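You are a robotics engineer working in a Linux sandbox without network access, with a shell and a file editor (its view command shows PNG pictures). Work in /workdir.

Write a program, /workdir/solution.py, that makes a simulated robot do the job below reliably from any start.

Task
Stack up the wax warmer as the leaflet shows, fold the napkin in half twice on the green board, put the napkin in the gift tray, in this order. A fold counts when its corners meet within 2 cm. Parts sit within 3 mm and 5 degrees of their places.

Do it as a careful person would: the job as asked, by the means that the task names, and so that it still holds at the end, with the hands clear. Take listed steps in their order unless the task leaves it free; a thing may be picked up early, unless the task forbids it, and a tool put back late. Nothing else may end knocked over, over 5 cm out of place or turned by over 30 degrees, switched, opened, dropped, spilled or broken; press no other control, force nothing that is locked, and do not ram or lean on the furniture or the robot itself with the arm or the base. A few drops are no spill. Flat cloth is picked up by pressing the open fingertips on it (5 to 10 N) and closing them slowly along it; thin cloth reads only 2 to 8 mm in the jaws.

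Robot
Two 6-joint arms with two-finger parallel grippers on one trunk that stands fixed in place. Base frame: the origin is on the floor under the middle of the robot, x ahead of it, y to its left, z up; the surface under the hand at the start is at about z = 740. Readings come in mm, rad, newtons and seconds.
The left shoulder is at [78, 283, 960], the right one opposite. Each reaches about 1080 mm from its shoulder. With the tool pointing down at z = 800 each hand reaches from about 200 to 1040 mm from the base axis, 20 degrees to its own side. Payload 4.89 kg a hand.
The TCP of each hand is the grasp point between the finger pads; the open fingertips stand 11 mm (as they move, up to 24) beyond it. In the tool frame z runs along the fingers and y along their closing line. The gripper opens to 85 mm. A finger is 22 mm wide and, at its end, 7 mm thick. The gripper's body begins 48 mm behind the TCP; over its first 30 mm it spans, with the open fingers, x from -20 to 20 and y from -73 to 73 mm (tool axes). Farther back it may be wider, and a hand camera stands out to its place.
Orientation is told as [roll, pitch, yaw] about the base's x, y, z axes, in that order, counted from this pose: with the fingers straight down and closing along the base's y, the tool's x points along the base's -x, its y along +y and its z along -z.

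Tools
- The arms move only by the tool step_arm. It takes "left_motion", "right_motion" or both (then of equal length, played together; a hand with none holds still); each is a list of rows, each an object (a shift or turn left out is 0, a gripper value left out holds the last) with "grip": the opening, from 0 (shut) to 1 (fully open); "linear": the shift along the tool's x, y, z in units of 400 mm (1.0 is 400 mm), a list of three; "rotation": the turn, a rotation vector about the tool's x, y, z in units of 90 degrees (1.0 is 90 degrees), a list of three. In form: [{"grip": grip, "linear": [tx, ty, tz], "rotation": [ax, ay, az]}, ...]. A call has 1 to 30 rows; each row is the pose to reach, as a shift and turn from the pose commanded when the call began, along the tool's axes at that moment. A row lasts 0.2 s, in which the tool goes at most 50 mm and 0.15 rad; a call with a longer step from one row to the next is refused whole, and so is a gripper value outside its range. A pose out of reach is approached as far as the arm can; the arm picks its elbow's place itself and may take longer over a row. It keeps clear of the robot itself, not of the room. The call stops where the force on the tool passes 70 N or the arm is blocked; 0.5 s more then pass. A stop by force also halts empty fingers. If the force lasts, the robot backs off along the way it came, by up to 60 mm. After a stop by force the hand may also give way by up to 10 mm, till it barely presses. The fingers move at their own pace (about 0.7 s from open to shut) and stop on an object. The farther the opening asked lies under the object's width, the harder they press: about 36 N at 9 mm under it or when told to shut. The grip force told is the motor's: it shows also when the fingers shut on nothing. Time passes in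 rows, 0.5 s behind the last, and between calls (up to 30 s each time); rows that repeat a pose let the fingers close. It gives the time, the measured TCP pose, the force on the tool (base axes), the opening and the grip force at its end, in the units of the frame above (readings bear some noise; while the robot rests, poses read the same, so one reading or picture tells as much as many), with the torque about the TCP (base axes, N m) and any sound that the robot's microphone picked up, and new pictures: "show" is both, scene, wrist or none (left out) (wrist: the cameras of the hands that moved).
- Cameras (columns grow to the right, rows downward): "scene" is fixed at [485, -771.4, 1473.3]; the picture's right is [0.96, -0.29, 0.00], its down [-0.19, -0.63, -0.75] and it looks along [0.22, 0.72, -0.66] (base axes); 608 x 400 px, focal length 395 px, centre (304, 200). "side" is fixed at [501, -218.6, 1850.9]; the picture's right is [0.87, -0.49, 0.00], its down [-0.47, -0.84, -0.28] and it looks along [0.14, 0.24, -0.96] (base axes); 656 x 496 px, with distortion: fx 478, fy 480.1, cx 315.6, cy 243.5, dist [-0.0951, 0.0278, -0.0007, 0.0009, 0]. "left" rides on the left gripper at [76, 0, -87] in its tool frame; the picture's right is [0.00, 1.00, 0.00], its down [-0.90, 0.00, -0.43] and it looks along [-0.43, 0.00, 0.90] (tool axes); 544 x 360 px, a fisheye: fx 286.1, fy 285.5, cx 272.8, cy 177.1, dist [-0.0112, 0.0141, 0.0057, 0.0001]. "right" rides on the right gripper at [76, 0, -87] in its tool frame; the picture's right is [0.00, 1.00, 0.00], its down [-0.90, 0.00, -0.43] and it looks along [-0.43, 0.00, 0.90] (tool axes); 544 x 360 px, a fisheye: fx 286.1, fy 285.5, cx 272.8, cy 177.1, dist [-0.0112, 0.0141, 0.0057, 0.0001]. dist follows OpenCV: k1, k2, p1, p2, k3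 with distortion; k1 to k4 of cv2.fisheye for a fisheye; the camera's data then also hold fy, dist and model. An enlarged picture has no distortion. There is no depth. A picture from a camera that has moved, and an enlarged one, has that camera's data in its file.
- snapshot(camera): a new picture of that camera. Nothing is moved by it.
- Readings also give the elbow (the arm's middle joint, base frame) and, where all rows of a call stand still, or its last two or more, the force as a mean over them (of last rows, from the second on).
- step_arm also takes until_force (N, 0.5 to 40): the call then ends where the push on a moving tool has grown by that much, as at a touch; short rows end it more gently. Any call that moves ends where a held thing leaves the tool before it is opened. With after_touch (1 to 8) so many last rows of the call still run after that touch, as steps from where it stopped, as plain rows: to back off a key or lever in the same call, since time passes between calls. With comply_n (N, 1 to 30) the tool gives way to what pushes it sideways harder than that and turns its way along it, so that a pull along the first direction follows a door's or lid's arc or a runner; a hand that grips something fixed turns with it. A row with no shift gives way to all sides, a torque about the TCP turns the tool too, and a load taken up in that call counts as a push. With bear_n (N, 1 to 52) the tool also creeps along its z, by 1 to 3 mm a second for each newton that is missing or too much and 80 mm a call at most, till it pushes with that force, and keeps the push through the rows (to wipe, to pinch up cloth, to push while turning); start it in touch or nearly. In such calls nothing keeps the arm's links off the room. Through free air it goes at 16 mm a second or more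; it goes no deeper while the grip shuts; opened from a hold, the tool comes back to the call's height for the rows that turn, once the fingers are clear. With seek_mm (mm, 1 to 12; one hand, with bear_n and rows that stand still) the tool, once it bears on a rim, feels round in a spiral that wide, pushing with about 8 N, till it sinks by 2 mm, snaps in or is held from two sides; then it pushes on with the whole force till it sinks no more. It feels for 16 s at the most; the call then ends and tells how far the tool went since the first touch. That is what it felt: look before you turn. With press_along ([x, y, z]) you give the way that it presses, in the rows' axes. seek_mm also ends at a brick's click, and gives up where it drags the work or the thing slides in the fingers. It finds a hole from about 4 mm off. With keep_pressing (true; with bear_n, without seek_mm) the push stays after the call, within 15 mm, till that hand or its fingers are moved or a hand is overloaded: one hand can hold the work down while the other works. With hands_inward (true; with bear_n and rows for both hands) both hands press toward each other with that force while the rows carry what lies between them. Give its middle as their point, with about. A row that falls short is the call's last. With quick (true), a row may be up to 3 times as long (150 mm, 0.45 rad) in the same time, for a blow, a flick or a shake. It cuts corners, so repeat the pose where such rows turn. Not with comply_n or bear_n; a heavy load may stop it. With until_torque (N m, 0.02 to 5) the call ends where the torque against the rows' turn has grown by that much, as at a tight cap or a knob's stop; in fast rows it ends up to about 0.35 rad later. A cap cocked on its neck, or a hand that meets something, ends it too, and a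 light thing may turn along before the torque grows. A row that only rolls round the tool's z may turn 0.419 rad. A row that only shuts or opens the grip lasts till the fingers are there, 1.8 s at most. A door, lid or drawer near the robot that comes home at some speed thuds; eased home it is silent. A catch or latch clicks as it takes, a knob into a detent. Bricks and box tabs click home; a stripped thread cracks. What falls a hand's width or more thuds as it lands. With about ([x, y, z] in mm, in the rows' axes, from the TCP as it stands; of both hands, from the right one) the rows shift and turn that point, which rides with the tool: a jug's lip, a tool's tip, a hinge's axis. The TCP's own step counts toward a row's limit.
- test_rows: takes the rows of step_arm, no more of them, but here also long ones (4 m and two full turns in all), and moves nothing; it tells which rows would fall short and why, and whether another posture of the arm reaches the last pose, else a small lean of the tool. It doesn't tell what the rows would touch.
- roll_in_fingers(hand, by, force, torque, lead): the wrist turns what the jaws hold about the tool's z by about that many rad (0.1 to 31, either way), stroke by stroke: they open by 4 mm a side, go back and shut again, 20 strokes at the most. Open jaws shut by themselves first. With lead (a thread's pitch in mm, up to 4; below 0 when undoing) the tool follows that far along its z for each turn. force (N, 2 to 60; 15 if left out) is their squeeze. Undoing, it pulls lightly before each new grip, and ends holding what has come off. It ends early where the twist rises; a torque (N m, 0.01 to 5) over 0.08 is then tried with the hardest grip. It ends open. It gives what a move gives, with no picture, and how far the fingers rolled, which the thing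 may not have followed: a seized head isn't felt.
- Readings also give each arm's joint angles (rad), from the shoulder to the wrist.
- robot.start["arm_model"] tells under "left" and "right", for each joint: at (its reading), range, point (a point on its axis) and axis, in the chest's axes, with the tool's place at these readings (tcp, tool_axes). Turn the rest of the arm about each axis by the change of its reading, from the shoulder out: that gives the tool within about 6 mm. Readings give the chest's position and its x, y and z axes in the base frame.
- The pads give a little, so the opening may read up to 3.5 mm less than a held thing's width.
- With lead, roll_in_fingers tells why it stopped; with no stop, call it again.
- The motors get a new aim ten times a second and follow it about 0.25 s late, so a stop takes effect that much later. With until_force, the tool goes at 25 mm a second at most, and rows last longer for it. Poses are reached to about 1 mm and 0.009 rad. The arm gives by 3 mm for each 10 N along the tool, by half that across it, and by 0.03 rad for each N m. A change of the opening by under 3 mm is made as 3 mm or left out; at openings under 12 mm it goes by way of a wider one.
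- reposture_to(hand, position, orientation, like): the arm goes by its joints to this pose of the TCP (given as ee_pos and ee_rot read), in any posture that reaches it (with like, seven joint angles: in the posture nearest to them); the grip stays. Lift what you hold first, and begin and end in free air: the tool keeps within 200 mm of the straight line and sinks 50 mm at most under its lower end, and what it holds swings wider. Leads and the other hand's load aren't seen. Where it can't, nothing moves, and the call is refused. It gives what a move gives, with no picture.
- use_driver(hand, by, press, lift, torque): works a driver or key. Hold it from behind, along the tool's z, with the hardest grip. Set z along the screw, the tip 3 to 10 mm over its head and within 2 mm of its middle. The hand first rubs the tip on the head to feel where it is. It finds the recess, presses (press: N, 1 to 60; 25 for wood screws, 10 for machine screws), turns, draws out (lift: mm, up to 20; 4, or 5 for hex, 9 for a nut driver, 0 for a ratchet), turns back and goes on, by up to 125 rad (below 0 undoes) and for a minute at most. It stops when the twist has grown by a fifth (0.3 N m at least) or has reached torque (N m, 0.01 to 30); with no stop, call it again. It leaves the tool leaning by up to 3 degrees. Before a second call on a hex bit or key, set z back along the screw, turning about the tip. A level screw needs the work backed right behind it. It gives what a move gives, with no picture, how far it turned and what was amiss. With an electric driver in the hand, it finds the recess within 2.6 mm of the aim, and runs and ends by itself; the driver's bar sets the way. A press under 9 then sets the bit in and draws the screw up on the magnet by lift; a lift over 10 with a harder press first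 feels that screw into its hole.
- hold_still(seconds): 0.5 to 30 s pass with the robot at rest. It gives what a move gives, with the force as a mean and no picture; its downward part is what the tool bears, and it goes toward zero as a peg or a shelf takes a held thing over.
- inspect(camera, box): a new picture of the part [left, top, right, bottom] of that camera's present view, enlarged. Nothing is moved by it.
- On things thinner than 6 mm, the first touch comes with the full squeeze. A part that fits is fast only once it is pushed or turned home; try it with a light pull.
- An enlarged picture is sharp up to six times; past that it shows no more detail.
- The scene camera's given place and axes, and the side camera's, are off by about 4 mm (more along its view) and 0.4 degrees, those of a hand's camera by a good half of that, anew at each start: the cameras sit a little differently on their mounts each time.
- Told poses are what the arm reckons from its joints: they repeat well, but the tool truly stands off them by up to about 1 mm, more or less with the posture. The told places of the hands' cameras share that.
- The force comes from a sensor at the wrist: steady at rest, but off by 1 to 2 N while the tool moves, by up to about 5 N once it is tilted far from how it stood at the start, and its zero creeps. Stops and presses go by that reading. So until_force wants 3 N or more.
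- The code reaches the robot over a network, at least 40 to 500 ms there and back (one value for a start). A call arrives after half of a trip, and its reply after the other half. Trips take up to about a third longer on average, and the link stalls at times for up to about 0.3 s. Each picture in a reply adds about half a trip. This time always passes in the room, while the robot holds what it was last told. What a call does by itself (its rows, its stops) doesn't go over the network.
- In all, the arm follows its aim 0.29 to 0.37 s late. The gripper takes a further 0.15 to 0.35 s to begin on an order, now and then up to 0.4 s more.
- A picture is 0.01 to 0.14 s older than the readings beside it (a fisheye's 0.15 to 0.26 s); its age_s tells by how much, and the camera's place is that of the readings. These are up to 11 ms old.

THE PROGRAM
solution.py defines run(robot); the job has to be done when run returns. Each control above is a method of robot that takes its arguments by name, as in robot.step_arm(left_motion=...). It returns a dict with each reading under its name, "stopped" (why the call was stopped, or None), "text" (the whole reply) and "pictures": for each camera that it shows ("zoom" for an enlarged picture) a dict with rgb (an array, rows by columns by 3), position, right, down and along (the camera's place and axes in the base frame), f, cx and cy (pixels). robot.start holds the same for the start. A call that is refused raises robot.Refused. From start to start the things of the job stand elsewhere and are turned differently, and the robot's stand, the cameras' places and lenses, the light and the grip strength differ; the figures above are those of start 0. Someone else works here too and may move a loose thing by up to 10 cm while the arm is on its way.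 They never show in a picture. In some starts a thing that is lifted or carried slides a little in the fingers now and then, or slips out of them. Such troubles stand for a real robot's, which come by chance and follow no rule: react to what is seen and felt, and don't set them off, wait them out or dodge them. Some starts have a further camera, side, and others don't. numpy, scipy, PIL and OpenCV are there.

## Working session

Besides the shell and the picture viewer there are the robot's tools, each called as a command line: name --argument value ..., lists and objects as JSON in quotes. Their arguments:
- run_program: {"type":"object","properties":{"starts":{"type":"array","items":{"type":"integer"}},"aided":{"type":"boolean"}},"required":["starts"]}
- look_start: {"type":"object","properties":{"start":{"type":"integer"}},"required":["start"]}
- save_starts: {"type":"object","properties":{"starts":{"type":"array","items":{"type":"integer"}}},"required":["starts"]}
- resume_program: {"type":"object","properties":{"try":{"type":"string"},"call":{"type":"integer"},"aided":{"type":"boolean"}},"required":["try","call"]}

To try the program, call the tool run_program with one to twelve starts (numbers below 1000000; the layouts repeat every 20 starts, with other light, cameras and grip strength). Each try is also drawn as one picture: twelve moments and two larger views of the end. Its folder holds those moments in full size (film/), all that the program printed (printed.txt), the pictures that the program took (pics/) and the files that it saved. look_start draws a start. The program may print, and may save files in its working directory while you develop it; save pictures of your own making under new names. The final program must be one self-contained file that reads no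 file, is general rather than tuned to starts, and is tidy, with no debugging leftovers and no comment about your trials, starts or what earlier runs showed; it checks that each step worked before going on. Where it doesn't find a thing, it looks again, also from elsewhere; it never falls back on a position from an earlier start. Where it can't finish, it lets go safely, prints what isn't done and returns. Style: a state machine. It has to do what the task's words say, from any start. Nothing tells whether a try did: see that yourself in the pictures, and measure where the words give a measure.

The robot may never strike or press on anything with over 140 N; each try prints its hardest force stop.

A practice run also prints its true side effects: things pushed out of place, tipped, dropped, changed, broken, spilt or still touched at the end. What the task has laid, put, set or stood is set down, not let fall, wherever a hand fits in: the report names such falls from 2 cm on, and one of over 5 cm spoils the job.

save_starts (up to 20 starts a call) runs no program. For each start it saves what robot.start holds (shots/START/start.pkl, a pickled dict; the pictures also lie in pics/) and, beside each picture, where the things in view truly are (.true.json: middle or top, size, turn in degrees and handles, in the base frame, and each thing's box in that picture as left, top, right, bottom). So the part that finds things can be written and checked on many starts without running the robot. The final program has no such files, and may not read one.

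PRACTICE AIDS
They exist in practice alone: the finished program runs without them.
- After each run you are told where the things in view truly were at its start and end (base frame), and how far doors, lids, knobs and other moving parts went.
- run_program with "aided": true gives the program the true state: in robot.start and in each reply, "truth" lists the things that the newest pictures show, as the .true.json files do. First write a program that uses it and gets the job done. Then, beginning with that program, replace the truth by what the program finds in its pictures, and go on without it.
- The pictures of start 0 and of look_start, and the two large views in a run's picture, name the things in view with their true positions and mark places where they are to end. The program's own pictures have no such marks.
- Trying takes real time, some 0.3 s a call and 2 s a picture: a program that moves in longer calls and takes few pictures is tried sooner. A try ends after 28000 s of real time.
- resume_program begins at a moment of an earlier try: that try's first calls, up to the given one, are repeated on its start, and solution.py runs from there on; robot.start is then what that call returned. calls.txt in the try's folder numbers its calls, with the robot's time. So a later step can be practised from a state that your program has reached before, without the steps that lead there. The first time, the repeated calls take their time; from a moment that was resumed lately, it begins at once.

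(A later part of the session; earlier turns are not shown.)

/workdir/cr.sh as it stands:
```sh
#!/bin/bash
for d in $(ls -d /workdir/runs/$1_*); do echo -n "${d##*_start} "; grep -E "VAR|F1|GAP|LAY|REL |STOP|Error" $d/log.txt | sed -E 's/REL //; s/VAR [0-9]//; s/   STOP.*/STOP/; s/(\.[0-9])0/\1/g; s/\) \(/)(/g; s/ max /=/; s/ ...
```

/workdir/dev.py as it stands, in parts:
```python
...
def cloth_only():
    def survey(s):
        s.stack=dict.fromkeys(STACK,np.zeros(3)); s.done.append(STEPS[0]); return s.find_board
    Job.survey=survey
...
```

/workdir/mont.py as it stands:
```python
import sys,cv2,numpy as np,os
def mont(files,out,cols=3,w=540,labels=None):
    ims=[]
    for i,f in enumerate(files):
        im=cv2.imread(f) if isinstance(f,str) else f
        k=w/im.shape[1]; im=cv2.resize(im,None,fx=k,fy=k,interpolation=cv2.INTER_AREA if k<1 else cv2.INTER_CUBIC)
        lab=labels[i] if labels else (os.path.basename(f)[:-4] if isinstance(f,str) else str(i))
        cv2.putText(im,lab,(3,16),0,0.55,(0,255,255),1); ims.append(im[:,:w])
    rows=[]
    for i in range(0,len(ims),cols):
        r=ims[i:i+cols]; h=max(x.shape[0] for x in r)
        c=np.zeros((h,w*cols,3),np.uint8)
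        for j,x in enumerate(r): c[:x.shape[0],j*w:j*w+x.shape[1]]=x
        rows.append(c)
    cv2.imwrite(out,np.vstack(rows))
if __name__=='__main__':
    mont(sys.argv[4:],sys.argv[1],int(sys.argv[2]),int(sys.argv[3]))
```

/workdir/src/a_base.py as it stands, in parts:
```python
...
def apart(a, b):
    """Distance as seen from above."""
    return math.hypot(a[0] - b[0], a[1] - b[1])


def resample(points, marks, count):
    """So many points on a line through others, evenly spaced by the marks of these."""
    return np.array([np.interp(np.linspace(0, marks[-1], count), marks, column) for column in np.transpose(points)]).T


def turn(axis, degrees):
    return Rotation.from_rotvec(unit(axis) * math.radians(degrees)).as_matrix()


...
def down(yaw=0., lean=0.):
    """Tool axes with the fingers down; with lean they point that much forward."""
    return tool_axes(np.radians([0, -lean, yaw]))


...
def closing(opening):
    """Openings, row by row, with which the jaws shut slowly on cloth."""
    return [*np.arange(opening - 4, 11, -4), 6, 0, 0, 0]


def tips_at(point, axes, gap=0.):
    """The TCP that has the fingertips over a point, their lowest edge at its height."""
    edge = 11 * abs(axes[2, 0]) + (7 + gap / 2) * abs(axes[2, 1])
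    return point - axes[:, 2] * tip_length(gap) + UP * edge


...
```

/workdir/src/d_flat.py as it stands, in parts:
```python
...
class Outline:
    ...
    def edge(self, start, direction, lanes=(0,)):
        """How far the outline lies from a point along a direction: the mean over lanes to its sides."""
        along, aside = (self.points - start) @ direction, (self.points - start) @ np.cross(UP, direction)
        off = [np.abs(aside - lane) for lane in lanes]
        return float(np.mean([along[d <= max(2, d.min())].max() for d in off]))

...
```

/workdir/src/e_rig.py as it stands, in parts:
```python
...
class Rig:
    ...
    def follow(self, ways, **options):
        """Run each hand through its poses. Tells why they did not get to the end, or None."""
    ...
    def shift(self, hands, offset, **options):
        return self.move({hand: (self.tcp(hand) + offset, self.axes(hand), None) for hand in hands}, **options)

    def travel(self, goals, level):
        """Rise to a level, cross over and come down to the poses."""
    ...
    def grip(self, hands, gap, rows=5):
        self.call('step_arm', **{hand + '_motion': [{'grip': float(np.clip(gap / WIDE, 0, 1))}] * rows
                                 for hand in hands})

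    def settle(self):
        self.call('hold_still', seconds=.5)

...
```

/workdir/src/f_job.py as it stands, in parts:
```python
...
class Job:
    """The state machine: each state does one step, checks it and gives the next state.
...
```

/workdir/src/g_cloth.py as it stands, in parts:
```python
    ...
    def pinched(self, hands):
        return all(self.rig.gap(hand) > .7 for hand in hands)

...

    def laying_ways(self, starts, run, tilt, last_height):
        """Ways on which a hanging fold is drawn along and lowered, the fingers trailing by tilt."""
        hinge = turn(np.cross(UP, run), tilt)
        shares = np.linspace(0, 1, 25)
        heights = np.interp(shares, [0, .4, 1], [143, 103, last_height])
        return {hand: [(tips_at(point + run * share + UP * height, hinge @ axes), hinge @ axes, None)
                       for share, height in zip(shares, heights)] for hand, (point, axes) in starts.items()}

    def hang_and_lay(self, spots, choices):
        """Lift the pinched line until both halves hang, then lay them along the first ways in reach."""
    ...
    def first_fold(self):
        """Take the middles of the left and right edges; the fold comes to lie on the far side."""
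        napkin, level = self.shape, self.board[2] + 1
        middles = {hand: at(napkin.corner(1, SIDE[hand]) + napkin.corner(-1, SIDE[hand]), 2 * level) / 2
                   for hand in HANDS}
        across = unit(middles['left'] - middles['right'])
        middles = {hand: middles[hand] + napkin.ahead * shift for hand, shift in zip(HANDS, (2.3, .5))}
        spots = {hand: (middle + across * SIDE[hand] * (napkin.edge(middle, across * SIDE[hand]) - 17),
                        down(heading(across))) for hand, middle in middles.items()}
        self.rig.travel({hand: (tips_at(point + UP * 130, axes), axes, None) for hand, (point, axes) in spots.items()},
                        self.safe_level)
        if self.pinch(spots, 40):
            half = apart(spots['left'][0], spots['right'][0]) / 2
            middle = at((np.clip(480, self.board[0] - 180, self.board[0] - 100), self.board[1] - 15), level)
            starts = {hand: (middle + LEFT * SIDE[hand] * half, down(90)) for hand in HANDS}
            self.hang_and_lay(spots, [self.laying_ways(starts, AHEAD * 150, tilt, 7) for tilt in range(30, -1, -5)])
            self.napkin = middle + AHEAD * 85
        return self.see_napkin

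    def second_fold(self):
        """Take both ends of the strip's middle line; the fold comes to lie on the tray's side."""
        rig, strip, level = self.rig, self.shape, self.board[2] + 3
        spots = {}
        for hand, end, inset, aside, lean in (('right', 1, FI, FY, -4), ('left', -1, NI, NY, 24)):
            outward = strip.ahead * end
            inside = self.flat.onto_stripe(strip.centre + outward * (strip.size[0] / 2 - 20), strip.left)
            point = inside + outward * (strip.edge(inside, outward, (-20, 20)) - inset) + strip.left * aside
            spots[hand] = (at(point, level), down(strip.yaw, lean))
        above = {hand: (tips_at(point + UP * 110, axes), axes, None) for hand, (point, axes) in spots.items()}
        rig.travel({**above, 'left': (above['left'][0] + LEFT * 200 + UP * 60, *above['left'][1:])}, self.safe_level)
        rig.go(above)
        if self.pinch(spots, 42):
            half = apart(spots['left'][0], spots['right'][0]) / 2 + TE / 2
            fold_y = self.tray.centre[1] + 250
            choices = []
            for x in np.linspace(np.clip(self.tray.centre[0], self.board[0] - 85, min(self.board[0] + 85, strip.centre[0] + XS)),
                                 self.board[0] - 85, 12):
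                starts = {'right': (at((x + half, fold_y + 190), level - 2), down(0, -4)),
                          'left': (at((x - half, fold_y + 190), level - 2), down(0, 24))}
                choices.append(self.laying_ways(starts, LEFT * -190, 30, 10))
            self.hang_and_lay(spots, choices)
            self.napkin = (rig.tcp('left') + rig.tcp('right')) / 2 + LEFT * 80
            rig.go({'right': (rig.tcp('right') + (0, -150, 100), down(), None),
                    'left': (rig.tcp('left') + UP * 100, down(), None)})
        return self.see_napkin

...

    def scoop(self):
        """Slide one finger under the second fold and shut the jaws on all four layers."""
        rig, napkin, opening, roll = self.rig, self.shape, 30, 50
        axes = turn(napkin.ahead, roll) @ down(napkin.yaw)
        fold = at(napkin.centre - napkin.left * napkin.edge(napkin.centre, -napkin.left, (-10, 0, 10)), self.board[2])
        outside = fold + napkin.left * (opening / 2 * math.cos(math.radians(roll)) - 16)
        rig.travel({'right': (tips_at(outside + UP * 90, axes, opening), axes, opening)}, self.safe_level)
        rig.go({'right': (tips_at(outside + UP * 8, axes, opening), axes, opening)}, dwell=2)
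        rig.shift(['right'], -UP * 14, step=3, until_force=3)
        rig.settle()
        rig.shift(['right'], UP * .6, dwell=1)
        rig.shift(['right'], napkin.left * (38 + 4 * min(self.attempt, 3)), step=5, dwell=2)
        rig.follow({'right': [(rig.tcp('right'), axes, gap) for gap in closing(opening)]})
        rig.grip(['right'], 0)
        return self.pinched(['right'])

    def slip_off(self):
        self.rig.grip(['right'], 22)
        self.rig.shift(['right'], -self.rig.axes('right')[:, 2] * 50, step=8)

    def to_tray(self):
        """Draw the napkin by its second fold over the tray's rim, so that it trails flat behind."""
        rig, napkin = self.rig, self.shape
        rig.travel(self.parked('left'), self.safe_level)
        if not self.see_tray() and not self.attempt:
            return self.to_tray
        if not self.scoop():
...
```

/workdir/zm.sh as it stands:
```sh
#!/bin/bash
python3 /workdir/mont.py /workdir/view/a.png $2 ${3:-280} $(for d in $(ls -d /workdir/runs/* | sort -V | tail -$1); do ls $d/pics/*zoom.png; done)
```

```bash
cd /workdir; cat src/e_rig.py src/f_job.py; cat exp12.py; cat cl.sh
```

```text
# ---------------------------------------------------------------- the robot

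class Rig:
    """Moves and pictures in the base frame. A pose is (TCP, tool axes, opening or None to keep it)."""

    def __init__(self, robot):
        self.robot = robot
        self.readings = dict(robot.start)
        self.cameras = {hand: Camera() for hand in HANDS}
        self.wide = {}                # the last whole picture of each hand's camera

    def call(self, tool, **arguments):
        reply = getattr(self.robot, tool)(**arguments)
        self.readings.update(reply)
        return reply

    def tcp(self, hand):
        return np.array(self.readings[hand + '_ee_pos'], float)

    def axes(self, hand):
        return tool_axes(self.readings[hand + '_ee_rot'])

    def gap(self, hand):
        return self.readings[hand + '_finger_gap']

    def push(self, hand):
        return self.readings[hand + '_wrist_force'][2]

    def row(self, hand, tcp, axes, gap):
        now = self.axes(hand)
        row = {'linear': (now.T @ (tcp - self.tcp(hand)) / 400).tolist(),
               'rotation': (Rotation.from_matrix(now.T @ axes).as_rotvec() / (math.pi / 2)).tolist()}
        if gap is not None:
            row['grip'] = float(np.clip(gap / WIDE, 0, 1))
        return row

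    def follow(self, ways, **options):
        """Run each hand through its poses. Tells why they did not get to the end, or None."""
        for first in range(0, len(next(iter(ways.values()))), 30):
            pieces = {hand: way[first:first + 30] for hand, way in ways.items()}
            rows = {hand + '_motion': [self.row(hand, *pose) for pose in piece] for hand, piece in pieces.items()}
            stopped = self.call('step_arm', **rows, **options)['stopped']
            if stopped:
                return stopped
            if any(length(self.tcp(hand) - piece[-1][0]) > 8 for hand, piece in pieces.items()):
                return 'a hand fell short of its goal'
        return None

    def move(self, goals, step=40., dwell=0, **options):
        """Take each hand straight to its pose. Tells why they did not get there, or None."""
        turns = {hand: Rotation.from_matrix(axes @ self.axes(hand).T).as_rotvec()
                 for hand, (_, axes, _) in goals.items()}
        count = max(1, *(math.ceil(max(length(goals[hand][0] - self.tcp(hand)) / step, length(turns[hand]) / .12))
                         for hand in goals))
        shares = [min(1, i / count) for i in range(1, count + dwell + 1)]
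        return self.follow({hand: [(self.tcp(hand) + (tcp - self.tcp(hand)) * share,
                                    Rotation.from_rotvec(turns[hand] * share).as_matrix() @ self.axes(hand), gap)
                                   for share in shares] for hand, (tcp, _, gap) in goals.items()}, **options)

    def go(self, goals, **options):
        """A move through free air, which has to get there."""
        if self.move(goals, **options):
            trouble = self.move(goals, **options)
            if trouble:
                raise GiveUp(trouble)

    def shift(self, hands, offset, **options):
        return self.move({hand: (self.tcp(hand) + offset, self.axes(hand), None) for hand in hands}, **options)

    def travel(self, goals, level):
        """Rise to a level, cross over and come down to the poses."""
        low = [hand for hand in goals if self.tcp(hand)[2] < level - 5]
        if low:
            self.go({hand: (at(self.tcp(hand), level), self.axes(hand), None) for hand in low}, step=30)
        self.go({hand: (at(tcp, max(tcp[2], level)), axes, gap) for hand, (tcp, axes, gap) in goals.items()})
        if any(tcp[2] < level - 1 for tcp, _, _ in goals.values()):
            self.go(goals, step=25)

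    def grip(self, hands, gap, rows=5):
        self.call('step_arm', **{hand + '_motion': [{'grip': float(np.clip(gap / WIDE, 0, 1))}] * rows
                                 for hand in hands})

    def settle(self):
        self.call('hold_still', seconds=.5)

    def view(self, hand, picture):
        return View(picture, self.tcp(hand), self.axes(hand), self.gap(hand), self.cameras[hand])

    def look(self, hand):
        self.settle()
        self.wide[hand] = self.view(hand, self.call('snapshot', camera=hand)['pictures'][hand])
        return self.wide[hand]

    def zoom(self, hand, point, radius):
        """An enlarged picture of the surroundings of a point."""
        self.settle()
        wide, lens = self.wide[hand], self.wide[hand].picture
        point = wide.tcp + wide.tool @ self.axes(hand).T @ (point - self.tcp(hand))
        middle, half = wide.project(point), lens['f'] * radius / length(point - wide.eye)
        size = lens['rgb'].shape[1::-1]
        box = np.r_[np.clip(middle - half, 0, np.subtract(size, 40)), np.clip(middle + half, 40, size)]
        return self.view(hand, self.call('inspect', camera=hand, box=[int(x) for x in box])['pictures']['zoom'])

    def feel(self, hand, depth):
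        """Sink until something is touched. Gives the height of the shut fingertips there, or None."""
        touched = self.shift([hand], -UP * depth, step=5, until_force=4)
        self.settle()
        return self.tcp(hand)[2] - tip_length(0) if touched else None


# ---------------------------------------------------------------- the job

class Job:
    """The state machine: each state does one step, checks it and gives the next state.

    The left hand stacks and does the exact looking; both fold; the right one takes the napkin to the tray.
    """
    MOST_VISITS = 16
    DETOURS = ((0, 0), (45, 60), (-45, -60), (45, -60), (-45, 60))          # of a repeated look
    NUDGES = ((0, 0), (0, 0), (0, 0), (1.5, 0), (-1.5, 0))                  # after landing on a rim
    STROKES = (((-38, 130), (-8, 130)), ((-11, 22), (-11, 0)), ((-11, 50), (-11, 10)))   # from where the folds meet

    def __init__(self, robot):
        self.rig = Rig(robot)
        self.visits = Counter()
        self.attempt = 0
        self.done = []                # steps of the task that are finished
        self.table = TABLE
        self.foot = None
        self.stack = {FOOT: np.zeros(3)}   # stacked parts, each with its place from the foot's
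        self.loose = {}               # places of the others
        self.hover_axes = None
        self.held = None              # place of the held part in the tool's axes
        self.landings = 0
        self.seated = self.has_slid = False
        self.home = None              # where the held part was taken from
        self.slipped_at = None
        self.board = self.napkin = self.shape = self.flat = self.tray = self.spread = None
        self.smoothed = set()         # where the folded napkin has been stroked flat

    def run(self):
        state = self.find_foot
        while state:
            key = (state.__name__, len(self.stack), len(self.done))
            self.attempt = self.visits[key]
            if self.attempt == self.MOST_VISITS:
                raise GiveUp('no success in the step "%s"' % state.__name__.replace('_', ' '))
            self.visits[key] += 1
            state = state()

    @property
    def part(self):
        """The part whose turn it is."""
        return STACK[len(self.stack)]

    @property
    def perched(self):
        """Whether that part stands on something other than the table."""
        return self.loose[self.part][2] > self.table + 7

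    @property
    def safe_level(self):
        """A height of the TCP at which an empty hand passes over the whole warmer."""
        return self.table + 195

    @property
    def detour(self):
        return at(self.DETOURS[self.attempt % len(self.DETOURS)], 0)

    def parked(self, hand):
        return {hand: (np.array([480, 440 * SIDE[hand], self.table + 270]), down(), WIDE)}

    def look_from(self, hand, point, lean=0.):
        """A picture from high over the table; it does no harm if the hand stops a little short."""
        if self.rig.tcp(hand)[2] < self.safe_level - 5:
            self.rig.shift([hand], UP * (self.safe_level - self.rig.tcp(hand)[2]), step=30)
        self.rig.move({hand: (point, leaned_to_reach(hand, point, down(0, lean)), None)})
        return self.rig.look(hand)

    # ------------------------------------------------------------ finding the parts

    def views_of_parts(self):
        spots = ((600, 520, -10), (600, 360, -10), (600, 200, -10), (810, 200, 0), (810, 360, 0), (810, 520, 0))
        return [self.look_from('left', at((x, y), self.table + 250) + self.detour, lean) for x, y, lean in spots]

    def find_foot(self):
        self.rig.travel({**self.parked('left'), **self.parked('right')}, self.safe_level)
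        views, middle = self.views_of_parts(), at((730, 370), self.table)
        self.rig.cameras['left'].learn_table(views, plane(middle, 180, 180, 6))
        self.foot = find_parts(views, [FOOT], {}, middle, 340).get(FOOT)
        return self.find_foot if self.foot is None else self.calibrate

    def over_foot(self, height, yaw=0., gap=WIDE):
        tcp = self.foot + UP * height
        return {'left': (tcp, leaned_to_reach('left', tcp, down(yaw)), gap)}

    def calibrate(self):
        """Feel the table's height in the foot's recess, and learn how the camera sits on the hand."""
        rig = self.rig
        rig.travel(self.over_foot(125), self.safe_level)
        self.foot, quality = fit_part(rig.look('left'), FOOT, self.foot, 12)
        if quality < .5:
            return self.find_foot
        rig.go(self.over_foot(75, gap=0), step=15, dwell=3)
        floor = rig.feel('left', 65)
        views = []
        rig.go(self.over_foot(120, gap=None))
        rig.grip(['left'], WIDE)
        for height, yaw in ((120, 0), (120, -80), (120, 80), (200, 0)):
            rig.go(self.over_foot(height, yaw))
            views.append(rig.zoom('left', self.foot + UP * 10, 66))
        if floor is None or fit_part(views[0], FOOT, self.foot, 9, 9)[1] < .5:
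            return self.find_foot
        self.table = floor - CUP.seat
        mount, self.foot, misfit = solve_mount(views, at(self.foot, self.table))
        if misfit > 10:
            return self.calibrate
        rig.cameras['left'].mount = mount
        return self.survey

    def find_stack(self, views):
        top = list(self.stack)[-1]
        place = find_parts(views, [top], {}, self.foot + UP * top.seat, 140).get(top)
        if place is not None:
            self.foot = at(place, self.table)

    def survey(self):
        views, wanted = self.views_of_parts(), STACK[len(self.stack):]
        self.find_stack(views)
        self.loose = find_parts(views, wanted, {FOOT: self.foot}, at((730, 340), self.table), 370)
        if self.slipped_at is not None:
            return self.find_fallen
        enough = len(self.loose) == len(wanted) or (self.attempt and self.part in self.loose)
        return self.aim if enough else self.survey

    def find_fallen(self):
        """A part that slipped out may have come to rest on something else."""
        part, spot = self.part, at(self.slipped_at, self.table)
        views = [self.look_from('left', spot + offset + self.detour / 2 + UP * 215)
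                 for offset in ((-30, 0, 0), (60, 0, 0), (20, 70, 0), (20, -70, 0))]
        lifts = np.arange(0, self.slipped_at[2] - self.table + 1, 5)
        beside = {other: place for other, place in self.loose.items() if other is not part}
        place = find_parts(views, [part], {FOOT: self.foot, **beside}, spot, 130, lifts, .1).get(part)
        if place is None and part not in self.loose:
            return self.find_fallen
        self.loose[part] = self.loose[part] if place is None else place
        return self.aim

    # ------------------------------------------------------------ stacking

    def obstacles(self, with_stack=True):
        """All that stands around the part whose turn it is."""
        places = {part: place for part, place in self.loose.items() if part is not self.part}
        if with_stack:
            places.update({part: self.foot + offset for part, offset in self.stack.items()})
        return [(place, part.radius, place[2] + part.height) for part, place in places.items()]

    def grasp_pose(self):
        """The grasp with the most room round the hand, as upright and as straight as will do."""
        part, place = self.part, self.loose[self.part]
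        opening, obstacles = part.width + 22, self.obstacles(apart(place, self.foot) > 10)
        choices = []
        for yaw, lean in itertools.product(range(-90, 91, 10), range(0, 36, 5)):
            axes = down(yaw, lean)
            tcp = tips_at(place + UP * part.hold, axes, part.width)
            ends = ((tcp, axes), (at(tcp, self.safe_level), axes), (at(self.foot, self.safe_level), down(0, lean)))
            if all(in_reach('left', *end) for end in ends):
                room = min(clearance(tcp + hand_points(opening) @ axes.T, obstacles), 12)
                choices.append((room - .04 * abs(yaw) - .3 * lean, tcp, axes, opening, lean))
        if not choices:
            raise GiveUp('the %s is out of reach' % part.name)
        _, tcp, axes, opening, lean = max(choices, key=lambda choice: choice[0])
        self.hover_axes = down(0, lean)
        return tcp, axes, opening

    def aim(self):
        """Look at the part from close above."""
        rig, part, place = self.rig, self.part, self.loose[self.part]
        tcp, axes, _ = self.grasp_pose()
        rig.travel({'left': (at(tcp, place[2] + part.rims[0][1] + 85), axes, WIDE)}, self.safe_level)
        view = rig.zoom('left', place + UP * part.height / 2, part.radius + 30)
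        seen, quality = fit_part(view, part, place, 12, 0 if place[2] == self.table else 4.5)
        if quality < (.3 if self.perched else .45):
            return self.survey
        self.loose[part] = seen
        return self.aim if apart(seen, place) > 9 else self.grasp

    def grasp(self):
        """Come down gently, see that the part is still between the fingers, and take it."""
        rig, part, place, perched = self.rig, self.part, self.loose[self.part], self.perched
        tcp, axes, opening = self.grasp_pose()
        above = {'left': (at(tcp, rig.tcp('left')[2]), axes, opening)}
        if np.trace(axes.T @ rig.axes('left')) < 2.9:
            rig.travel(above, self.safe_level)
        rig.go(above, dwell=2)
        if rig.move({'left': (tcp, axes, None)}, step=10, until_force=5):
            if not perched or rig.tcp('left')[2] > tcp[2] + part.rims[0][1] - part.hold:
                return self.survey
            rig.shift(['left'], UP * 3)
        seen, quality = fit_part(rig.look('left'), part, place, 5)
        if not perched and (quality < .4 or apart(seen, place) > 4):
            return self.survey
        rig.grip(['left'], part.width - 12)
        if not self.holding():
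            rig.grip(['left'], opening)
            return self.survey
        self.held = rig.axes('left').T @ (place - rig.tcp('left')) * (1, 0, 1)
        self.landings, self.slipped_at = 0, None
        if perched:
            return self.set_aside
        self.home = place
        return self.carry

    def holding(self):
        return abs(self.rig.gap('left') - self.part.width) < 4

    def lost_part(self):
        self.slipped_at, self.held = self.held_place(), None
        self.rig.grip(['left'], self.part.width + 12)
        return self.survey

    def hold_at(self, underside, axes):
        return {'left': (underside - axes @ self.held, axes, None)}

    def held_place(self):
        return self.rig.tcp('left') + self.rig.axes('left') @ self.held

    def over_stack(self):
        """Where the held part's underside is when it hovers over the part that is to bear it."""
        bearer = [part for part in self.stack if part.radius > self.part.radius - 4][-1]
        top = max(part.seat + part.height for part in self.stack)
        return at(self.foot + self.stack[bearer] / 2, self.table + top + 8)

    def carrying_way(self, end, end_axes):
        """Poses that bring the held part to a place: low, and round other things rather than over them."""
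        start, axes, obstacles = self.held_place(), self.rig.axes('left'), self.obstacles()
        twist = Rotation.from_matrix(end_axes @ axes.T).as_rotvec()
        shares = np.linspace(0, 1, 61)

        def turned(share):
            return Rotation.from_rotvec(share * twist).as_matrix() @ axes

        hand, rim = hand_points(self.part.width) - self.held, SPOKES[::8] * self.part.radius
        load = np.array([np.vstack([hand @ turned(share).T, rim]) for share in shares])

        def way_by(corner):
            legs = np.cumsum([0, apart(start, corner) + 1e-6, apart(corner, end) + 1e-6])
            way = resample([at(point, self.table + 15) for point in (start, corner, end)], legs, len(shares))
            lift = lift_needed(way[:, None] + load, obstacles)
            return legs[2] * (1 + 4 * np.mean(lift > 0)), way + UP * maximum_filter1d(lift, 3)[:, None]

        known = np.array([start, end, *(place for place, _, _ in obstacles)])
        corners = [(start + end) / 2, *itertools.product(*np.linspace(known.min(0), known.max(0), 9).T[:2])]
        way = min(map(way_by, corners), key=lambda choice: choice[0])[1]
        way[:, 2] = np.maximum(way[:, 2], (start[2] + 15) * (np.linalg.norm((way - start)[:, :2], axis=1) < 40))
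        way = np.c_[np.vstack([start, way, end]), np.r_[0, shares, 1]]
        steps = np.diff(way, axis=0)
        rows = np.cumsum([0, *np.maximum(np.linalg.norm(steps[:, :3], axis=1) / 16, steps[:, 3] * length(twist) / .1)])
        return [(point[:3] - turned(point[3]) @ self.held, turned(point[3]), None)
                for point in resample(way, rows, math.ceil(rows[-1]) + 1)[1:]]

    def carry(self):
        trouble = self.rig.follow({'left': self.carrying_way(self.over_stack(), self.hover_axes)})
        if not self.holding():
            return self.lost_part()
        return self.carry if trouble else self.align

    def put_back(self):
        """Stand the held part where it was taken from. Tells whether it stayed in the fingers till then."""
        rig = self.rig
        rig.follow({'left': self.carrying_way(self.home + UP * 25, rig.axes('left'))})
        if not self.holding():
            return False
        rig.shift(['left'], UP * (self.table - 12 - self.held_place()[2]), step=5, until_force=4)
        self.loose[self.part], self.held = at(self.held_place(), self.table), None
        rig.grip(['left'], self.part.width + 16)
        return True

    def set_aside(self):
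        """A part that may sit askew in the fingers is stood on the table and taken anew."""
        return self.aim if self.put_back() else self.lost_part()

    def align(self):
        """See the held part and the foot in one picture, and bring the one over the other."""
        rig, part = self.rig, self.part
        view = rig.zoom('left', self.held_place() + UP * (part.rims[0][1] / 2 - 20), 72)
        if not self.holding():
            return self.lost_part()
        foot, quality = fit_part(view, FOOT, self.foot, 9, near_half=True)
        if quality < .55:
            self.find_stack([self.look_from('left', self.foot + offset + UP * 260)
                             for offset in (AHEAD * -60, LEFT * 70, LEFT * -70, AHEAD * 70)])
            return self.carry
        self.foot = foot
        free, free_quality = fit_part(view, part, self.held_place(), 7.5, 7.5)
        kept = self.held_place() + view.tool[:, 1] * ((free - self.held_place()) @ view.tool[:, 1])
        self.has_slid = free_quality > fit_part(view, part, kept, 0)[1] + .1
        self.held = view.tool.T @ ((free if self.has_slid else kept) - view.tcp)
        rig.go(self.hold_at(self.over_stack() + at(self.NUDGES[self.landings], 0), self.hover_axes), dwell=2)
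        return self.lower

    def lower(self):
        """Set the part down; the height at which it touches tells whether it is home."""
        rig, part, hover = self.rig, self.part, self.held_place()
        seat = self.table + part.seat
        rig.move(self.hold_at(at(hover, seat - 10), self.hover_axes), step=5, until_force=4)
        rig.settle()
        if not self.holding():
            return self.lost_part()
        high = self.held_place()[2] - seat
        self.seated = abs(high) < 2.8
        self.landings += 1
        wedged = part is DOME and self.landings >= 3 and 0 < high < 9.5 and not self.has_slid
        if high >= 2.8 and not wedged:                # the dome binds in the fingers and drops home once let go
            rig.move(self.hold_at(hover, self.hover_axes), step=10)
            return self.align if self.landings < len(self.NUDGES) else self.set_aside
        rig.grip(['left'], part.width + 12)
        self.held = None
        rig.shift(['left'], UP * (part.height + 15), step=15)
        return self.check

    def see_on_stack(self, part, rise):
        """A part's place from the foot's, or None if it does not show on the stack."""
        seat = self.foot + UP * part.seat
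        self.rig.go(self.over_foot(part.seat + part.rims[0][1] + 85), step=25)
        view = self.rig.zoom('left', seat - UP * part.seat / 4, 72)
        foot, foot_quality = fit_part(view, FOOT, self.foot, 9, near_half=True)
        place, quality = fit_part(view, part, foot + UP * part.seat, 6, rise)
        if min(foot_quality, quality + .1) < .55:
            return None
        self.foot = foot
        return place - foot

    def check(self):
        part = self.part
        offset = self.see_on_stack(part, 0 if self.seated else 7.5)
        if offset is None:
            return self.survey
        if length(offset[:2]) > 2.2 + .3 * self.attempt or offset[2] > part.seat + 2.8:
            self.loose[part] = self.foot + offset
            return self.grasp
        self.stack[part] = offset
        del self.loose[part]
        if len(self.stack) < len(STACK):
            return self.aim if self.part in self.loose else self.survey
        self.done.append(STEPS[0])
        return self.find_board

def cs(s,tag):
    s.rig.call('snapshot',camera='scene'); t=G['truth']['napkin']
    C=(np.array(t['own_corners'],float)[G['order']]@turn(UP,90+s.facing))[:,:2]; I=lambda v:str(tuple(int(round(x)) for x in v)).replace(' ','')
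    log('LAY',tag,''.join(I(c-C[0]) for c in C[1:])+'=%d'%round(np.linalg.norm(C[:,None]-C[None],axis=2).max()),'@%d'%C[0,1])
def chunks(s,CH,pic=False):
    _fw=Rig.follow
    def draw(ways):
        n=len(next(iter(ways.values())))
        for a in range(0,n,CH):
            s.rig.follow({h:w[a:a+CH] for h,w in ways.items()}); cs(s,'%d g%.1f'%(a,s.rig.gap('right')))
            if pic: watch(s)
    s.draw=draw
def watch(s,r=45):
    rig=s.rig; p=rig.tcp('right')+rig.axes('right')[:,2]*24
    rig.travel({'left':(at(p+(-135,30,0),s.table+62),down(0,55),WIDE)},s.table+62)
    if 'left' not in rig.wide: rig.look('left')
    rig.zoom('left',p+(-30,0,0),r)
def reshape(s):
    s.rig.travel(s.parked('right'),s.safe_level); s.rig.call('snapshot',camera='scene')
    s.napkin=np.array(G['truth']['napkin']['centre'],float); s.flat=s.map_from_above('left',at(s.napkin,s.board[2]+2),200); s.shape=s.flat.outline('napkin'); s.rig.travel(s.parked('left'),s.safe_level)
def bench(name,steps,k=-2):
    f=sorted(glob.glob('/workdir/runs/%s_start%d/state*.pkl'%(name,startno())),key=lambda f:int(f.split('state')[1][:-4]))[k]
    def go_on(s):
        reshape(s); cs(s,'start')
        for step in steps: step(s)
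    Job.go_on=go_on; Job.withdraw=lambda s:None; resume(f,'go_on')
#!/bin/bash
for d in $(ls -d /workdir/runs/* | sort -V | tail -$1); do echo -n "${d##*_start} "; grep -E "VAR|F1|GAP|LAY|REL |STOP|Error" $d/log.txt | sed -E 's/REL //; s/VAR [0-9]//; s/   STOP.*/STOP/; s/(\.[0-9])0/\1/g; s/\) \(/)(/g; s/ max /=/; s/GAP /g/; s/see //; s/ @-?[0-9]+//; s/che /T/' | tr '\n' '|' | tr -d "'" | cut -c1-${2:-330}; echo; done | grep .
```

resume_program --try "102_start1157" --call 76 --aided true

```text
start 1157: the program ran to its end; ended at 212 s after 47 calls; force stops 0; side effects: none; picture: runs/103_start1157/film.png
truly, at the start (base frame, mm): warmer foot middle [834.0, 193.0, 750.0], turned -96.0 degrees; tealight cup middle [598.0, 283.0, 749.0], turned 113.0 degrees; tealight middle [724.0, 201.0, 756.0], turned -142.0 degrees; warmer sleeve middle [611.0, 173.0, 775.0], turned 175.0 degrees; copper collar middle [962.0, 352.0, 749.0], turned -81.0 degrees; melting dish middle [794.0, 298.0, 750.0], turned -67.0 degrees; wax tart middle [789.0, 382.0, 748.0], turned 87.0 degrees; pierced dome middle [702.0, 450.0, 760.0], turned -52.0 degrees; napkin middle [769.0, -88.0, 744.0], its own corners [[640.0, 73.0, 745.0], [609.0, -206.0, 745.0], [890.0, -242.0, 745.0], [921.0, 38.0, 745.0]], 100% lying open; green board top [760.0, -70.0, 744.0], turned -90.0 degrees; gift tray top [686.0, -404.0, 745.0], turned -90.0 degrees; gift tray middle [686.0, -404.0, 751.0], turned -90.0 degrees
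truly, at the end (base frame, mm): warmer foot middle [834.0, 193.0, 750.0], turned -96.0 degrees; tealight cup middle [598.0, 283.0, 749.0], turned 113.0 degrees; tealight middle [724.0, 201.0, 756.0], turned -142.0 degrees; warmer sleeve middle [611.0, 173.0, 775.0], turned 175.0 degrees; copper collar middle [962.0, 352.0, 749.0], turned -81.0 degrees; melting dish middle [794.0, 298.0, 750.0], turned -67.0 degrees; wax tart middle [789.0, 382.0, 748.0], turned 87.0 degrees; pierced dome middle [702.0, 450.0, 760.0], turned -52.0 degrees; napkin middle [687.0, -100.0, 747.0], its own corners [[612.0, -28.0, 746.0], [620.0, -40.0, 745.0], [630.0, -31.0, 745.0], [623.0, -27.0, 746.0]], 28% lying open; green board top [760.0, -70.0, 744.0], turned -90.0 degrees; gift tray top [686.0, -404.0, 745.0], turned -90.0 degrees; gift tray middle [686.0, -404.0, 751.0], turned -90.0 degrees
Done: stack the wax warmer
NOT DONE: fold the napkin twice
NOT DONE: put the napkin in the gift tray
```

resume_program --try "102_start1151" --call 124 --aided true

```text
start 1151: the program ran to its end; ended at 481 s after 109 calls; force stops 0; side effects: none; picture: runs/104_start1151/film.png
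truly, at the start (base frame, mm): warmer foot middle [735.0, 266.0, 750.0], turned 47.0 degrees; tealight cup middle [675.0, 430.0, 749.0], turned -20.0 degrees; tealight middle [937.0, 512.0, 756.0], turned 103.0 degrees; warmer sleeve middle [665.0, 515.0, 775.0], turned -119.0 degrees; copper collar middle [874.0, 277.0, 749.0], turned 70.0 degrees; melting dish middle [787.0, 411.0, 750.0], turned -56.0 degrees; wax tart middle [609.0, 394.0, 748.0], turned 169.0 degrees; pierced dome middle [900.0, 426.0, 760.0], turned -139.0 degrees; napkin middle [732.0, 6.0, 744.0], its own corners [[588.0, 154.0, 745.0], [584.0, -128.0, 745.0], [868.0, -137.0, 745.0], [871.0, 145.0, 745.0]], 100% lying open; green board top [760.0, 30.0, 744.0], turned -90.0 degrees; gift tray top [743.0, -293.0, 745.0], turned -94.0 degrees; gift tray middle [743.0, -293.0, 751.0], turned -94.0 degrees
truly, at the end (base frame, mm): warmer foot middle [735.0, 266.0, 750.0], turned 47.0 degrees; tealight cup middle [675.0, 430.0, 749.0], turned -20.0 degrees; tealight middle [937.0, 512.0, 756.0], turned 103.0 degrees; warmer sleeve middle [665.0, 515.0, 775.0], turned -119.0 degrees; copper collar middle [874.0, 277.0, 749.0], turned 70.0 degrees; melting dish middle [787.0, 411.0, 750.0], turned -56.0 degrees; wax tart middle [609.0, 394.0, 748.0], turned 169.0 degrees; pierced dome middle [900.0, 426.0, 760.0], turned -139.0 degrees; napkin middle [743.0, 15.0, 747.0], its own corners [[674.0, 88.0, 747.0], [678.0, 80.0, 745.0], [684.0, 87.0, 746.0], [682.0, 87.0, 747.0]], 27% lying open; green board top [760.0, 30.0, 744.0], turned -90.0 degrees; gift tray top [743.0, -293.0, 745.0], turned -94.0 degrees; gift tray middle [743.0, -293.0, 751.0], turned -94.0 degrees
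Done: stack the wax warmer
NOT DONE: fold the napkin twice
NOT DONE: put the napkin in the gift tray
```

```bash
cd /workdir; grep LAY runs/103*/log.txt; grep LAY runs/104*/log.txt; bash zm.sh 1 3
```

```text
LAY start (-9,3)(-5,-280)(-9,-279)=283 @60
LAY s y35 h149 (-11,9,19)(-21,11,22)(-4,-4,18)(-15,-10,25)
LAY  y12 h135 (-9,10,5)(-19,12,8)(-1,-4,4)(-13,-8,10)
LAY  y-11 h124 (-9,20,-1)(-21,22,-1)(-2,8,0)(-13,-8,0)
LAY  y-35 h111 (-11,39,0)(-22,47,0)(-5,33,0)(-15,18,0)
LAY  y-59 h93 (-11,64,0)(-22,70,0)(-5,57,-1)(-14,43,0)
LAY  y-82 h74 (-12,88,0)(-22,94,0)(-6,81,0)(-15,67,0)
LAY  y-106 h54 (-13,106,0)(-23,107,0)(-6,100,0)(-16,89,0)
LAY  y-130 h35 (-11,118,1)(-22,117,0)(-4,112,0)(-14,103,0)
LAY  y-154 h16 (-10,128,1)(-21,128,1)(-3,124,0)(-13,115,0)
LAY laid (-11,-1)(7,-4)(-3,-13)=18 @-27
LAY start (-7,0)(3,-1)(-4,-8)=10 @82
LAY (0, 30, 30, 50, 7, None) g6.0 (-8,0)(3,-1)(-4,-8)=11 @83
LAY (0, 34, 30, 50, 7, 85) g11.5 (-8,1)(3,0)(-4,-7)=11 @83
LAY (-45, 30, 30, 50, 7, None) g6.5 (-8,1)(3,0)(-4,-7)=11 @87
```

View /workdir/view/a.png

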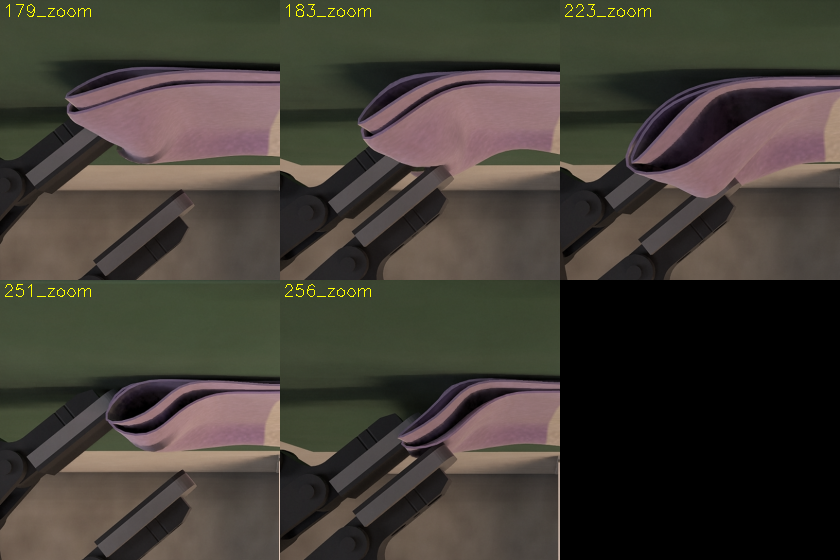

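```bash
cd /workdir; bash cr.sh 102 330; echo; bash cr.sh 091 330; ls runs | tail -5; nproc; uptime
```

```text
1142 g2.0 2.0|F1 (-6,3)(-1,4)|g2.4 5.2|(-12,-1)(17,-11)(16,-23)=36|(-9,2)(10,-4)(6,-15)=23|g1.6|x (-10,1)(10,-4)(6,-16)=23|T(-18,-5)(4,-2)(-2,-10)=22|T(-18,-5)(4,-2)(-2,-10)=22|
1144 g2.0 2.0|F1 (-4,2)(-1,2)|g4.4 3.6|(-11,-2)(7,-4)(-2,-14)=18|(-9,0)(3,-1)(-6,-10)=13|g11.2|x (-9,0)(3,-1)(-5,-9)=12|T(-9,0)(3,0)(-5,-3)=12|T(-9,0)(3,0)(-5,-3)=12|
1147 g2.1 2.1|F1 (-4,4)(-1,4)|g4.7 5.7|(-11,-2)(8,-4)(-5,-15)=19|(-9,-1)(5,-1)(-7,-10)=15|g11.2|x (-10,-1)(5,0)(-7,-10)=16|T(-10,0)(5,1)(-5,-2)=15|T(-10,0)(5,1)(-5,-2)=15|
1151 g1.9 1.9|F1 (-5,3)(0,3)|g3.6 4.8|(-11,-2)(7,-4)(0,-12)=18|(-7,0)(3,-1)(-4,-8)=10|g2.4|x (-17,-9)(3,1)(-4,-6)=22|T(-11,-1)(18,12)(10,10)=32|T(-11,-1)(18,12)(10,10)=32|
1153 g2.1 2.1|F1 (-8,1)(-1,2)|g2.3 2.9|(-11,-1)(7,-5)(-1,-13)=18|(-8,-1)(3,-2)(-5,-9)=11|g2.3|x (-10,0)(2,-3)(-6,-9)=12|T(-8,0)(3,-2)(-4,-4)=11|T(-8,0)(3,-2)(-4,-4)=11|
1154 g2.0 2.0|F1 (-6,3)(1,2)|g2.9 6.0|(-10,0)(8,-4)(-3,-14)=18|(-9,-1)(4,-1)(-7,-9)=14|g2.3|x (-16,-6)(5,1)(-5,-7)=22|T(-11,1)(12,8)(1,2)=24|T(-11,1)(12,8)(1,2)=24|
1155 g1.9 1.9|F1 (-4,3)(-4,3)|g4.1 6.0|(-10,-1)(9,-1)(-2,-14)=19|(-10,-1)(4,1)(-7,-11)=16|g11.3|x (-10,-2)(4,0)(-7,-11)=16|T(-9,1)(4,2)(-4,-1)=13|T(-9,1)(4,2)(-4,-1)=13|
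1157 g2.0 2.0|F1 (-9,3)(-4,1)|g4.3 2.4|(-12,1)(14,-5)(10,-32)=40|(-9,1)(9,-1)(2,-27)=30|g2.0|x (-9,1)(8,-1)(2,-28)=31|T(-33,-21)(7,-1)(-8,-24)=45|T(-33,-21)(7,-1)(-8,-24)=45|

1142 g2.0 2.0|F1 (-4,3)(0,4)|g4.8 4.8|(-11,-1)(9,-3)(0,-13)=20|(-10,-2)(5,0)(-4,-8)=15|g3.6|x (-21,-11)(7,5)(-2,-4)=32|T(-18,-5)(17,14)(8,9)=40|T(-18,-5)(17,14)(8,9)=40|
1144 g2.0 2.0|F1 (-8,3)(1,3)|g4.0 4.8|(-12,1)(6,-5)(1,-13)=19|(-7,3)(-10,4)(-16,-2)=16|g2.4|x (-8,3)(-10,4)(-16,-2)=16|T(-7,1)(-10,16)(-15,13)=20|T(-7,1)(-10,16)(-15,13)=20|
1147 g2.1 2.1|F1 (-4,3)(0,4)|g5.2 5.2|(-8,0)(2,-5)(-9,-16)=18|(-3,0)(-10,1)(-24,-9)=26|g2.1|x (-6,-2)(-10,1)(-24,-9)=26|T(-13,-4)(-8,15)(-31,2)=31|T(-13,-4)(-8,15)(-31,2)=31|
1149 g2.1 5.7|F1 (-7,2)(0,2)|g4.4 3.6|(-13,-2)(7,0)(-2,-12)=20|(-10,-1)(5,0)(-5,-10)=15|g11.2|x (-10,-1)(5,0)(-5,-10)=15|T(-8,1)(5,2)(-3,-1)=13|T(-8,1)(5,2)(-3,-1)=13|
1151 g1.9 1.9|F1 (-4,2)(-1,3)|g1.7 5.3|(-8,0)(15,-5)(0,-19)=24|(-6,-2)(1,1)(-21,-13)=26|g1.7|x (-6,-2)(1,1)(-21,-14)=27|T(-18,-10)(-7,15)(-34,3)=34|T(-18,-10)(-7,15)(-34,3)=34|
1153 g2.1 2.1|F1 (-9,2)(-2,2)|g2.1 12.0|(-6,3)(5,-20)(12,-43)=49|(0,2)(-11,-12)(-6,-35)=37|g2.1|x (-3,2)(-12,-13)(-7,-36)=38|T(-5,-2)(-14,-3)(-17,-6)=18|T(-5,-2)(-14,-3)(-17,-6)=18|
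1154 g4.4 5.2|F1 (-7,2)(1,3)|g4.0 3.2|(-7,-1)(0,-9)(-10,-21)=23|(-5,-2)(-12,-1)(-23,-12)=26|g2.0|x (-5,-3)(-11,-1)(-22,-12)=25|T(-9,-3)(-16,14)(-29,5)=29|T(-9,-3)(-16,14)(-29,5)=29|
1155 g1.9 1.9|F1 (-4,2)(-1,2)|g4.8 5.3|(-9,-2)(3,-9)(-1,-17)=17|(-3,0)(-11,-1)(-17,-7)=18|g1.9|x (-4,0)(-9,-1)(-16,-7)=17|T(-5,-4)(-9,15)(-15,10)=19|T(-5,-4)(-9,15)(-15,10)=19|
1156 g2.0 2.0|F1 (-6,2)(0,3)|g4.4 5.2|(-9,0)(9,-2)(0,-12)=18|(-8,0)(5,1)(-5,-8)=13|g10.4|x (-8,1)(5,2)(-4,-7)=13|T(-6,3)(8,7)(-1,3)=15|T(-6,3)(8,7)(-1,3)=15|
1157 g2.0 2.0|F1 (-6,3)(-1,2)|g3.6 11.2|(-10,1)(3,-18)(2,-26)=30|(-5,4)(-6,-16)(-8,-24)=28|g2.4|x (-5,3)(-5,-16)(-7,-24)=27|T(-10,-4)(-7,-9)(-8,-15)=17|T(-10,-4)(-7,-9)(-8,-15)=17|
102_start1154
102_start1155
102_start1157
103_start1157
104_start1151
2
 03:49:39 up 16:12,  0 users,  load average: 0.02, 0.01, 0.02
```

```bash
cd /workdir; cp -r src src_ctx11; python3 - <<'E'
p='src/g_cloth.py'; s=open(p).read()
def rep(a,b):
    global s
    assert s.count(a)==1,a
    s=s.replace(a,b)
rep('''    def laying_ways(self, starts, run, tilt, last_height):
        """Ways on which a hanging fold is drawn along and lowered, the fingers trailing by tilt."""
        hinge = turn(np.cross(UP, run), tilt)
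        shares = np.linspace(0, 1, 25)
        heights = np.interp(shares, [0, .4, 1], [143, 103, last_height])
        return {hand: [(tips_at(point + run * share + UP * height, hinge @ axes), hinge @ axes, None)
                       for share, height in zip(shares, heights)] for hand, (point, axes) in starts.items()}
''','''    def laying_ways(self, starts, direction, descent, tilt):
        """Ways on which a hanging fold is drawn along and lowered, the fingers trailing by tilt."""
        hinge = turn(np.cross(UP, direction), tilt)
        steps = resample(descent, [run for run, _ in descent], max(25, descent[-1][0] // 8))
        return {hand: [(tips_at(point + direction * run + UP * height, hinge @ axes), hinge @ axes, None)
                       for run, height in steps] for hand, (point, axes) in starts.items()}
''')
rep('''            self.hang_and_lay(spots, [self.laying_ways(starts, AHEAD * 150, tilt, 7) for tilt in range(30, -1, -5)])
''','''            self.hang_and_lay(spots, [self.laying_ways(starts, AHEAD, self.FIRST_DESCENT, tilt)
                                      for tilt in range(30, -1, -5)])
''')
rep("(('right', 1, FI, FY, -4), ('left', -1, NI, NY, 24))","(('right', 1, 8, 0, -4), ('left', -1, 20, 2, 24))")
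rep('''            half = apart(spots['left'][0], spots['right'][0]) / 2 + TE / 2
            fold_y = self.tray.centre[1] + 250
            choices = []
            for x in np.linspace(np.clip(self.tray.centre[0], self.board[0] - 85, min(self.board[0] + 85, strip.centre[0] + XS)),
                                 self.board[0] - 85, 12):
                starts = {'right': (at((x + half, fold_y + 190), level - 2), down(0, -4)),
                          'left': (at((x - half, fold_y + 190), level - 2), down(0, 24))}
                choices.append(self.laying_ways(starts, LEFT * -190, 30, 10))
''','''            half = apart(spots['left'][0], spots['right'][0]) / 2 + 1          # a little taut
            y = self.tray.centre[1] + 250 + self.SECOND_DESCENT[-1][0]
            near, far = self.board[0] - 85, self.board[0] + 85
            choices = []
            for x in np.linspace(np.clip(self.tray.centre[0], near, far), near, 12):
                starts = {'right': (at((x + half, y), level - 2), down(0, -4)),
                          'left': (at((x - half, y), level - 2), down(0, 24))}
                choices.append(self.laying_ways(starts, -LEFT, self.SECOND_DESCENT, 30))
''')
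a=s.index('    def scoop(self):'); b=s.index('    def slip_off')
s=s[:a]+'''    def scoop(self):
        """Shovel one finger under the second fold, steeply at first, and shut the jaws on all four layers."""
        rig, napkin, opening = self.rig, self.shape, 36
        aside, depth = self.SCOOPS[self.attempt % len(self.SCOOPS)]
        inside = at(napkin.centre + napkin.ahead * aside, self.board[2])
        fold = inside - napkin.left * napkin.edge(inside, -napkin.left, (-10, 0, 10))

        def pose(advance, roll, height):
            axes = turn(napkin.ahead, roll) @ down(napkin.yaw)
            middle = fold + napkin.left * (advance + opening / 2 * math.cos(math.radians(roll)))
            return tips_at(middle + UP * height, axes, opening), axes, opening

        rig.travel({'right': pose(-14, ENTRY, 90)}, self.safe_level)
        rig.go({'right': pose(-14, ENTRY, 8)}, dwell=2)
        rig.shift(['right'], -UP * 14, step=3, until_force=3)
        rig.settle()
        floor = rig.tcp('right')[2] - pose(-14, ENTRY, 0)[0][2] + .4
        stages = [(-14, ENTRY, floor), (5, ENTRY, floor), (13, 50, floor + .5), (depth, 50, floor + .5)]
        rig.follow({'right': [pose(*stage) for stage in resample(stages, [0, 5, 11, 15], 16)]})
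        rig.follow({'right': [(rig.tcp('right'), rig.axes('right'), max(gap, 7)) for gap in closing(opening)]})
        if rig.gap('right') < 8.5 and self.attempt < len(self.SCOOPS):
            return False
        rig.grip(['right'], 0)
        return self.pinched(['right'])

'''+s[b:]
open(p,'w').write(s)
p='src/f_job.py'; s=open(p).read()
rep('''    STROKES = ''','''    FIRST_DESCENT = ((0, 143), (60, 103), (150, 7))                         # of a hanging fold: (run, height)
    SECOND_DESCENT = ((0, 140), (15, 127), (82, 108), (120, 86), (215, 10))
    SCOOPS = ((0, 24), (-10, 30), (0, 34), (-20, 28))                       # along the fold, and how far under it
    STROKES = ''')
open(p,'w').write(s)
E
cat > solution.py <<'E'
import glob,sys
exec(''.join(open(f).read() for f in sorted(glob.glob('/workdir/src/*.py'))))
exec(open('/workdir/dev.py').read())
ENTRY=28; Job.MOST_VISITS=8; cloth_only()
E
python3 -c "
exec(open('/workdir/solution.py').read())
print(Job.laying_ways(None,{'left':(np.zeros(3),down(90))},AHEAD,Job.FIRST_DESCENT,30)['left'][10][0], len(Job.laying_ways(None,{'left':(np.zeros(3),down(90))},-LEFT,Job.SECOND_DESCENT,30)['left']))
print(resample([(-14,28,0),(5,28,0),(13,50,.5),(24,50,.5)],[0,5,11,15],16).round(1).tolist())"
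```

```text
[ 74.5          0.         124.61794302] 26
[[-14.0, 28.0, 0.0], [-10.2, 28.0, 0.0], [-6.4, 28.0, 0.0], [-2.6, 28.0, 0.0], [1.2, 28.0, 0.0], [5.0, 28.0, 0.0], [6.3, 31.7, 0.1], [7.7, 35.3, 0.2], [9.0, 39.0, 0.2], [10.3, 42.7, 0.3], [11.7, 46.3, 0.4], [13.0, 50.0, 0.5], [15.8, 50.0, 0.5], [18.5, 50.0, 0.5], [21.2, 50.0, 0.5], [24.0, 50.0, 0.5]]
```

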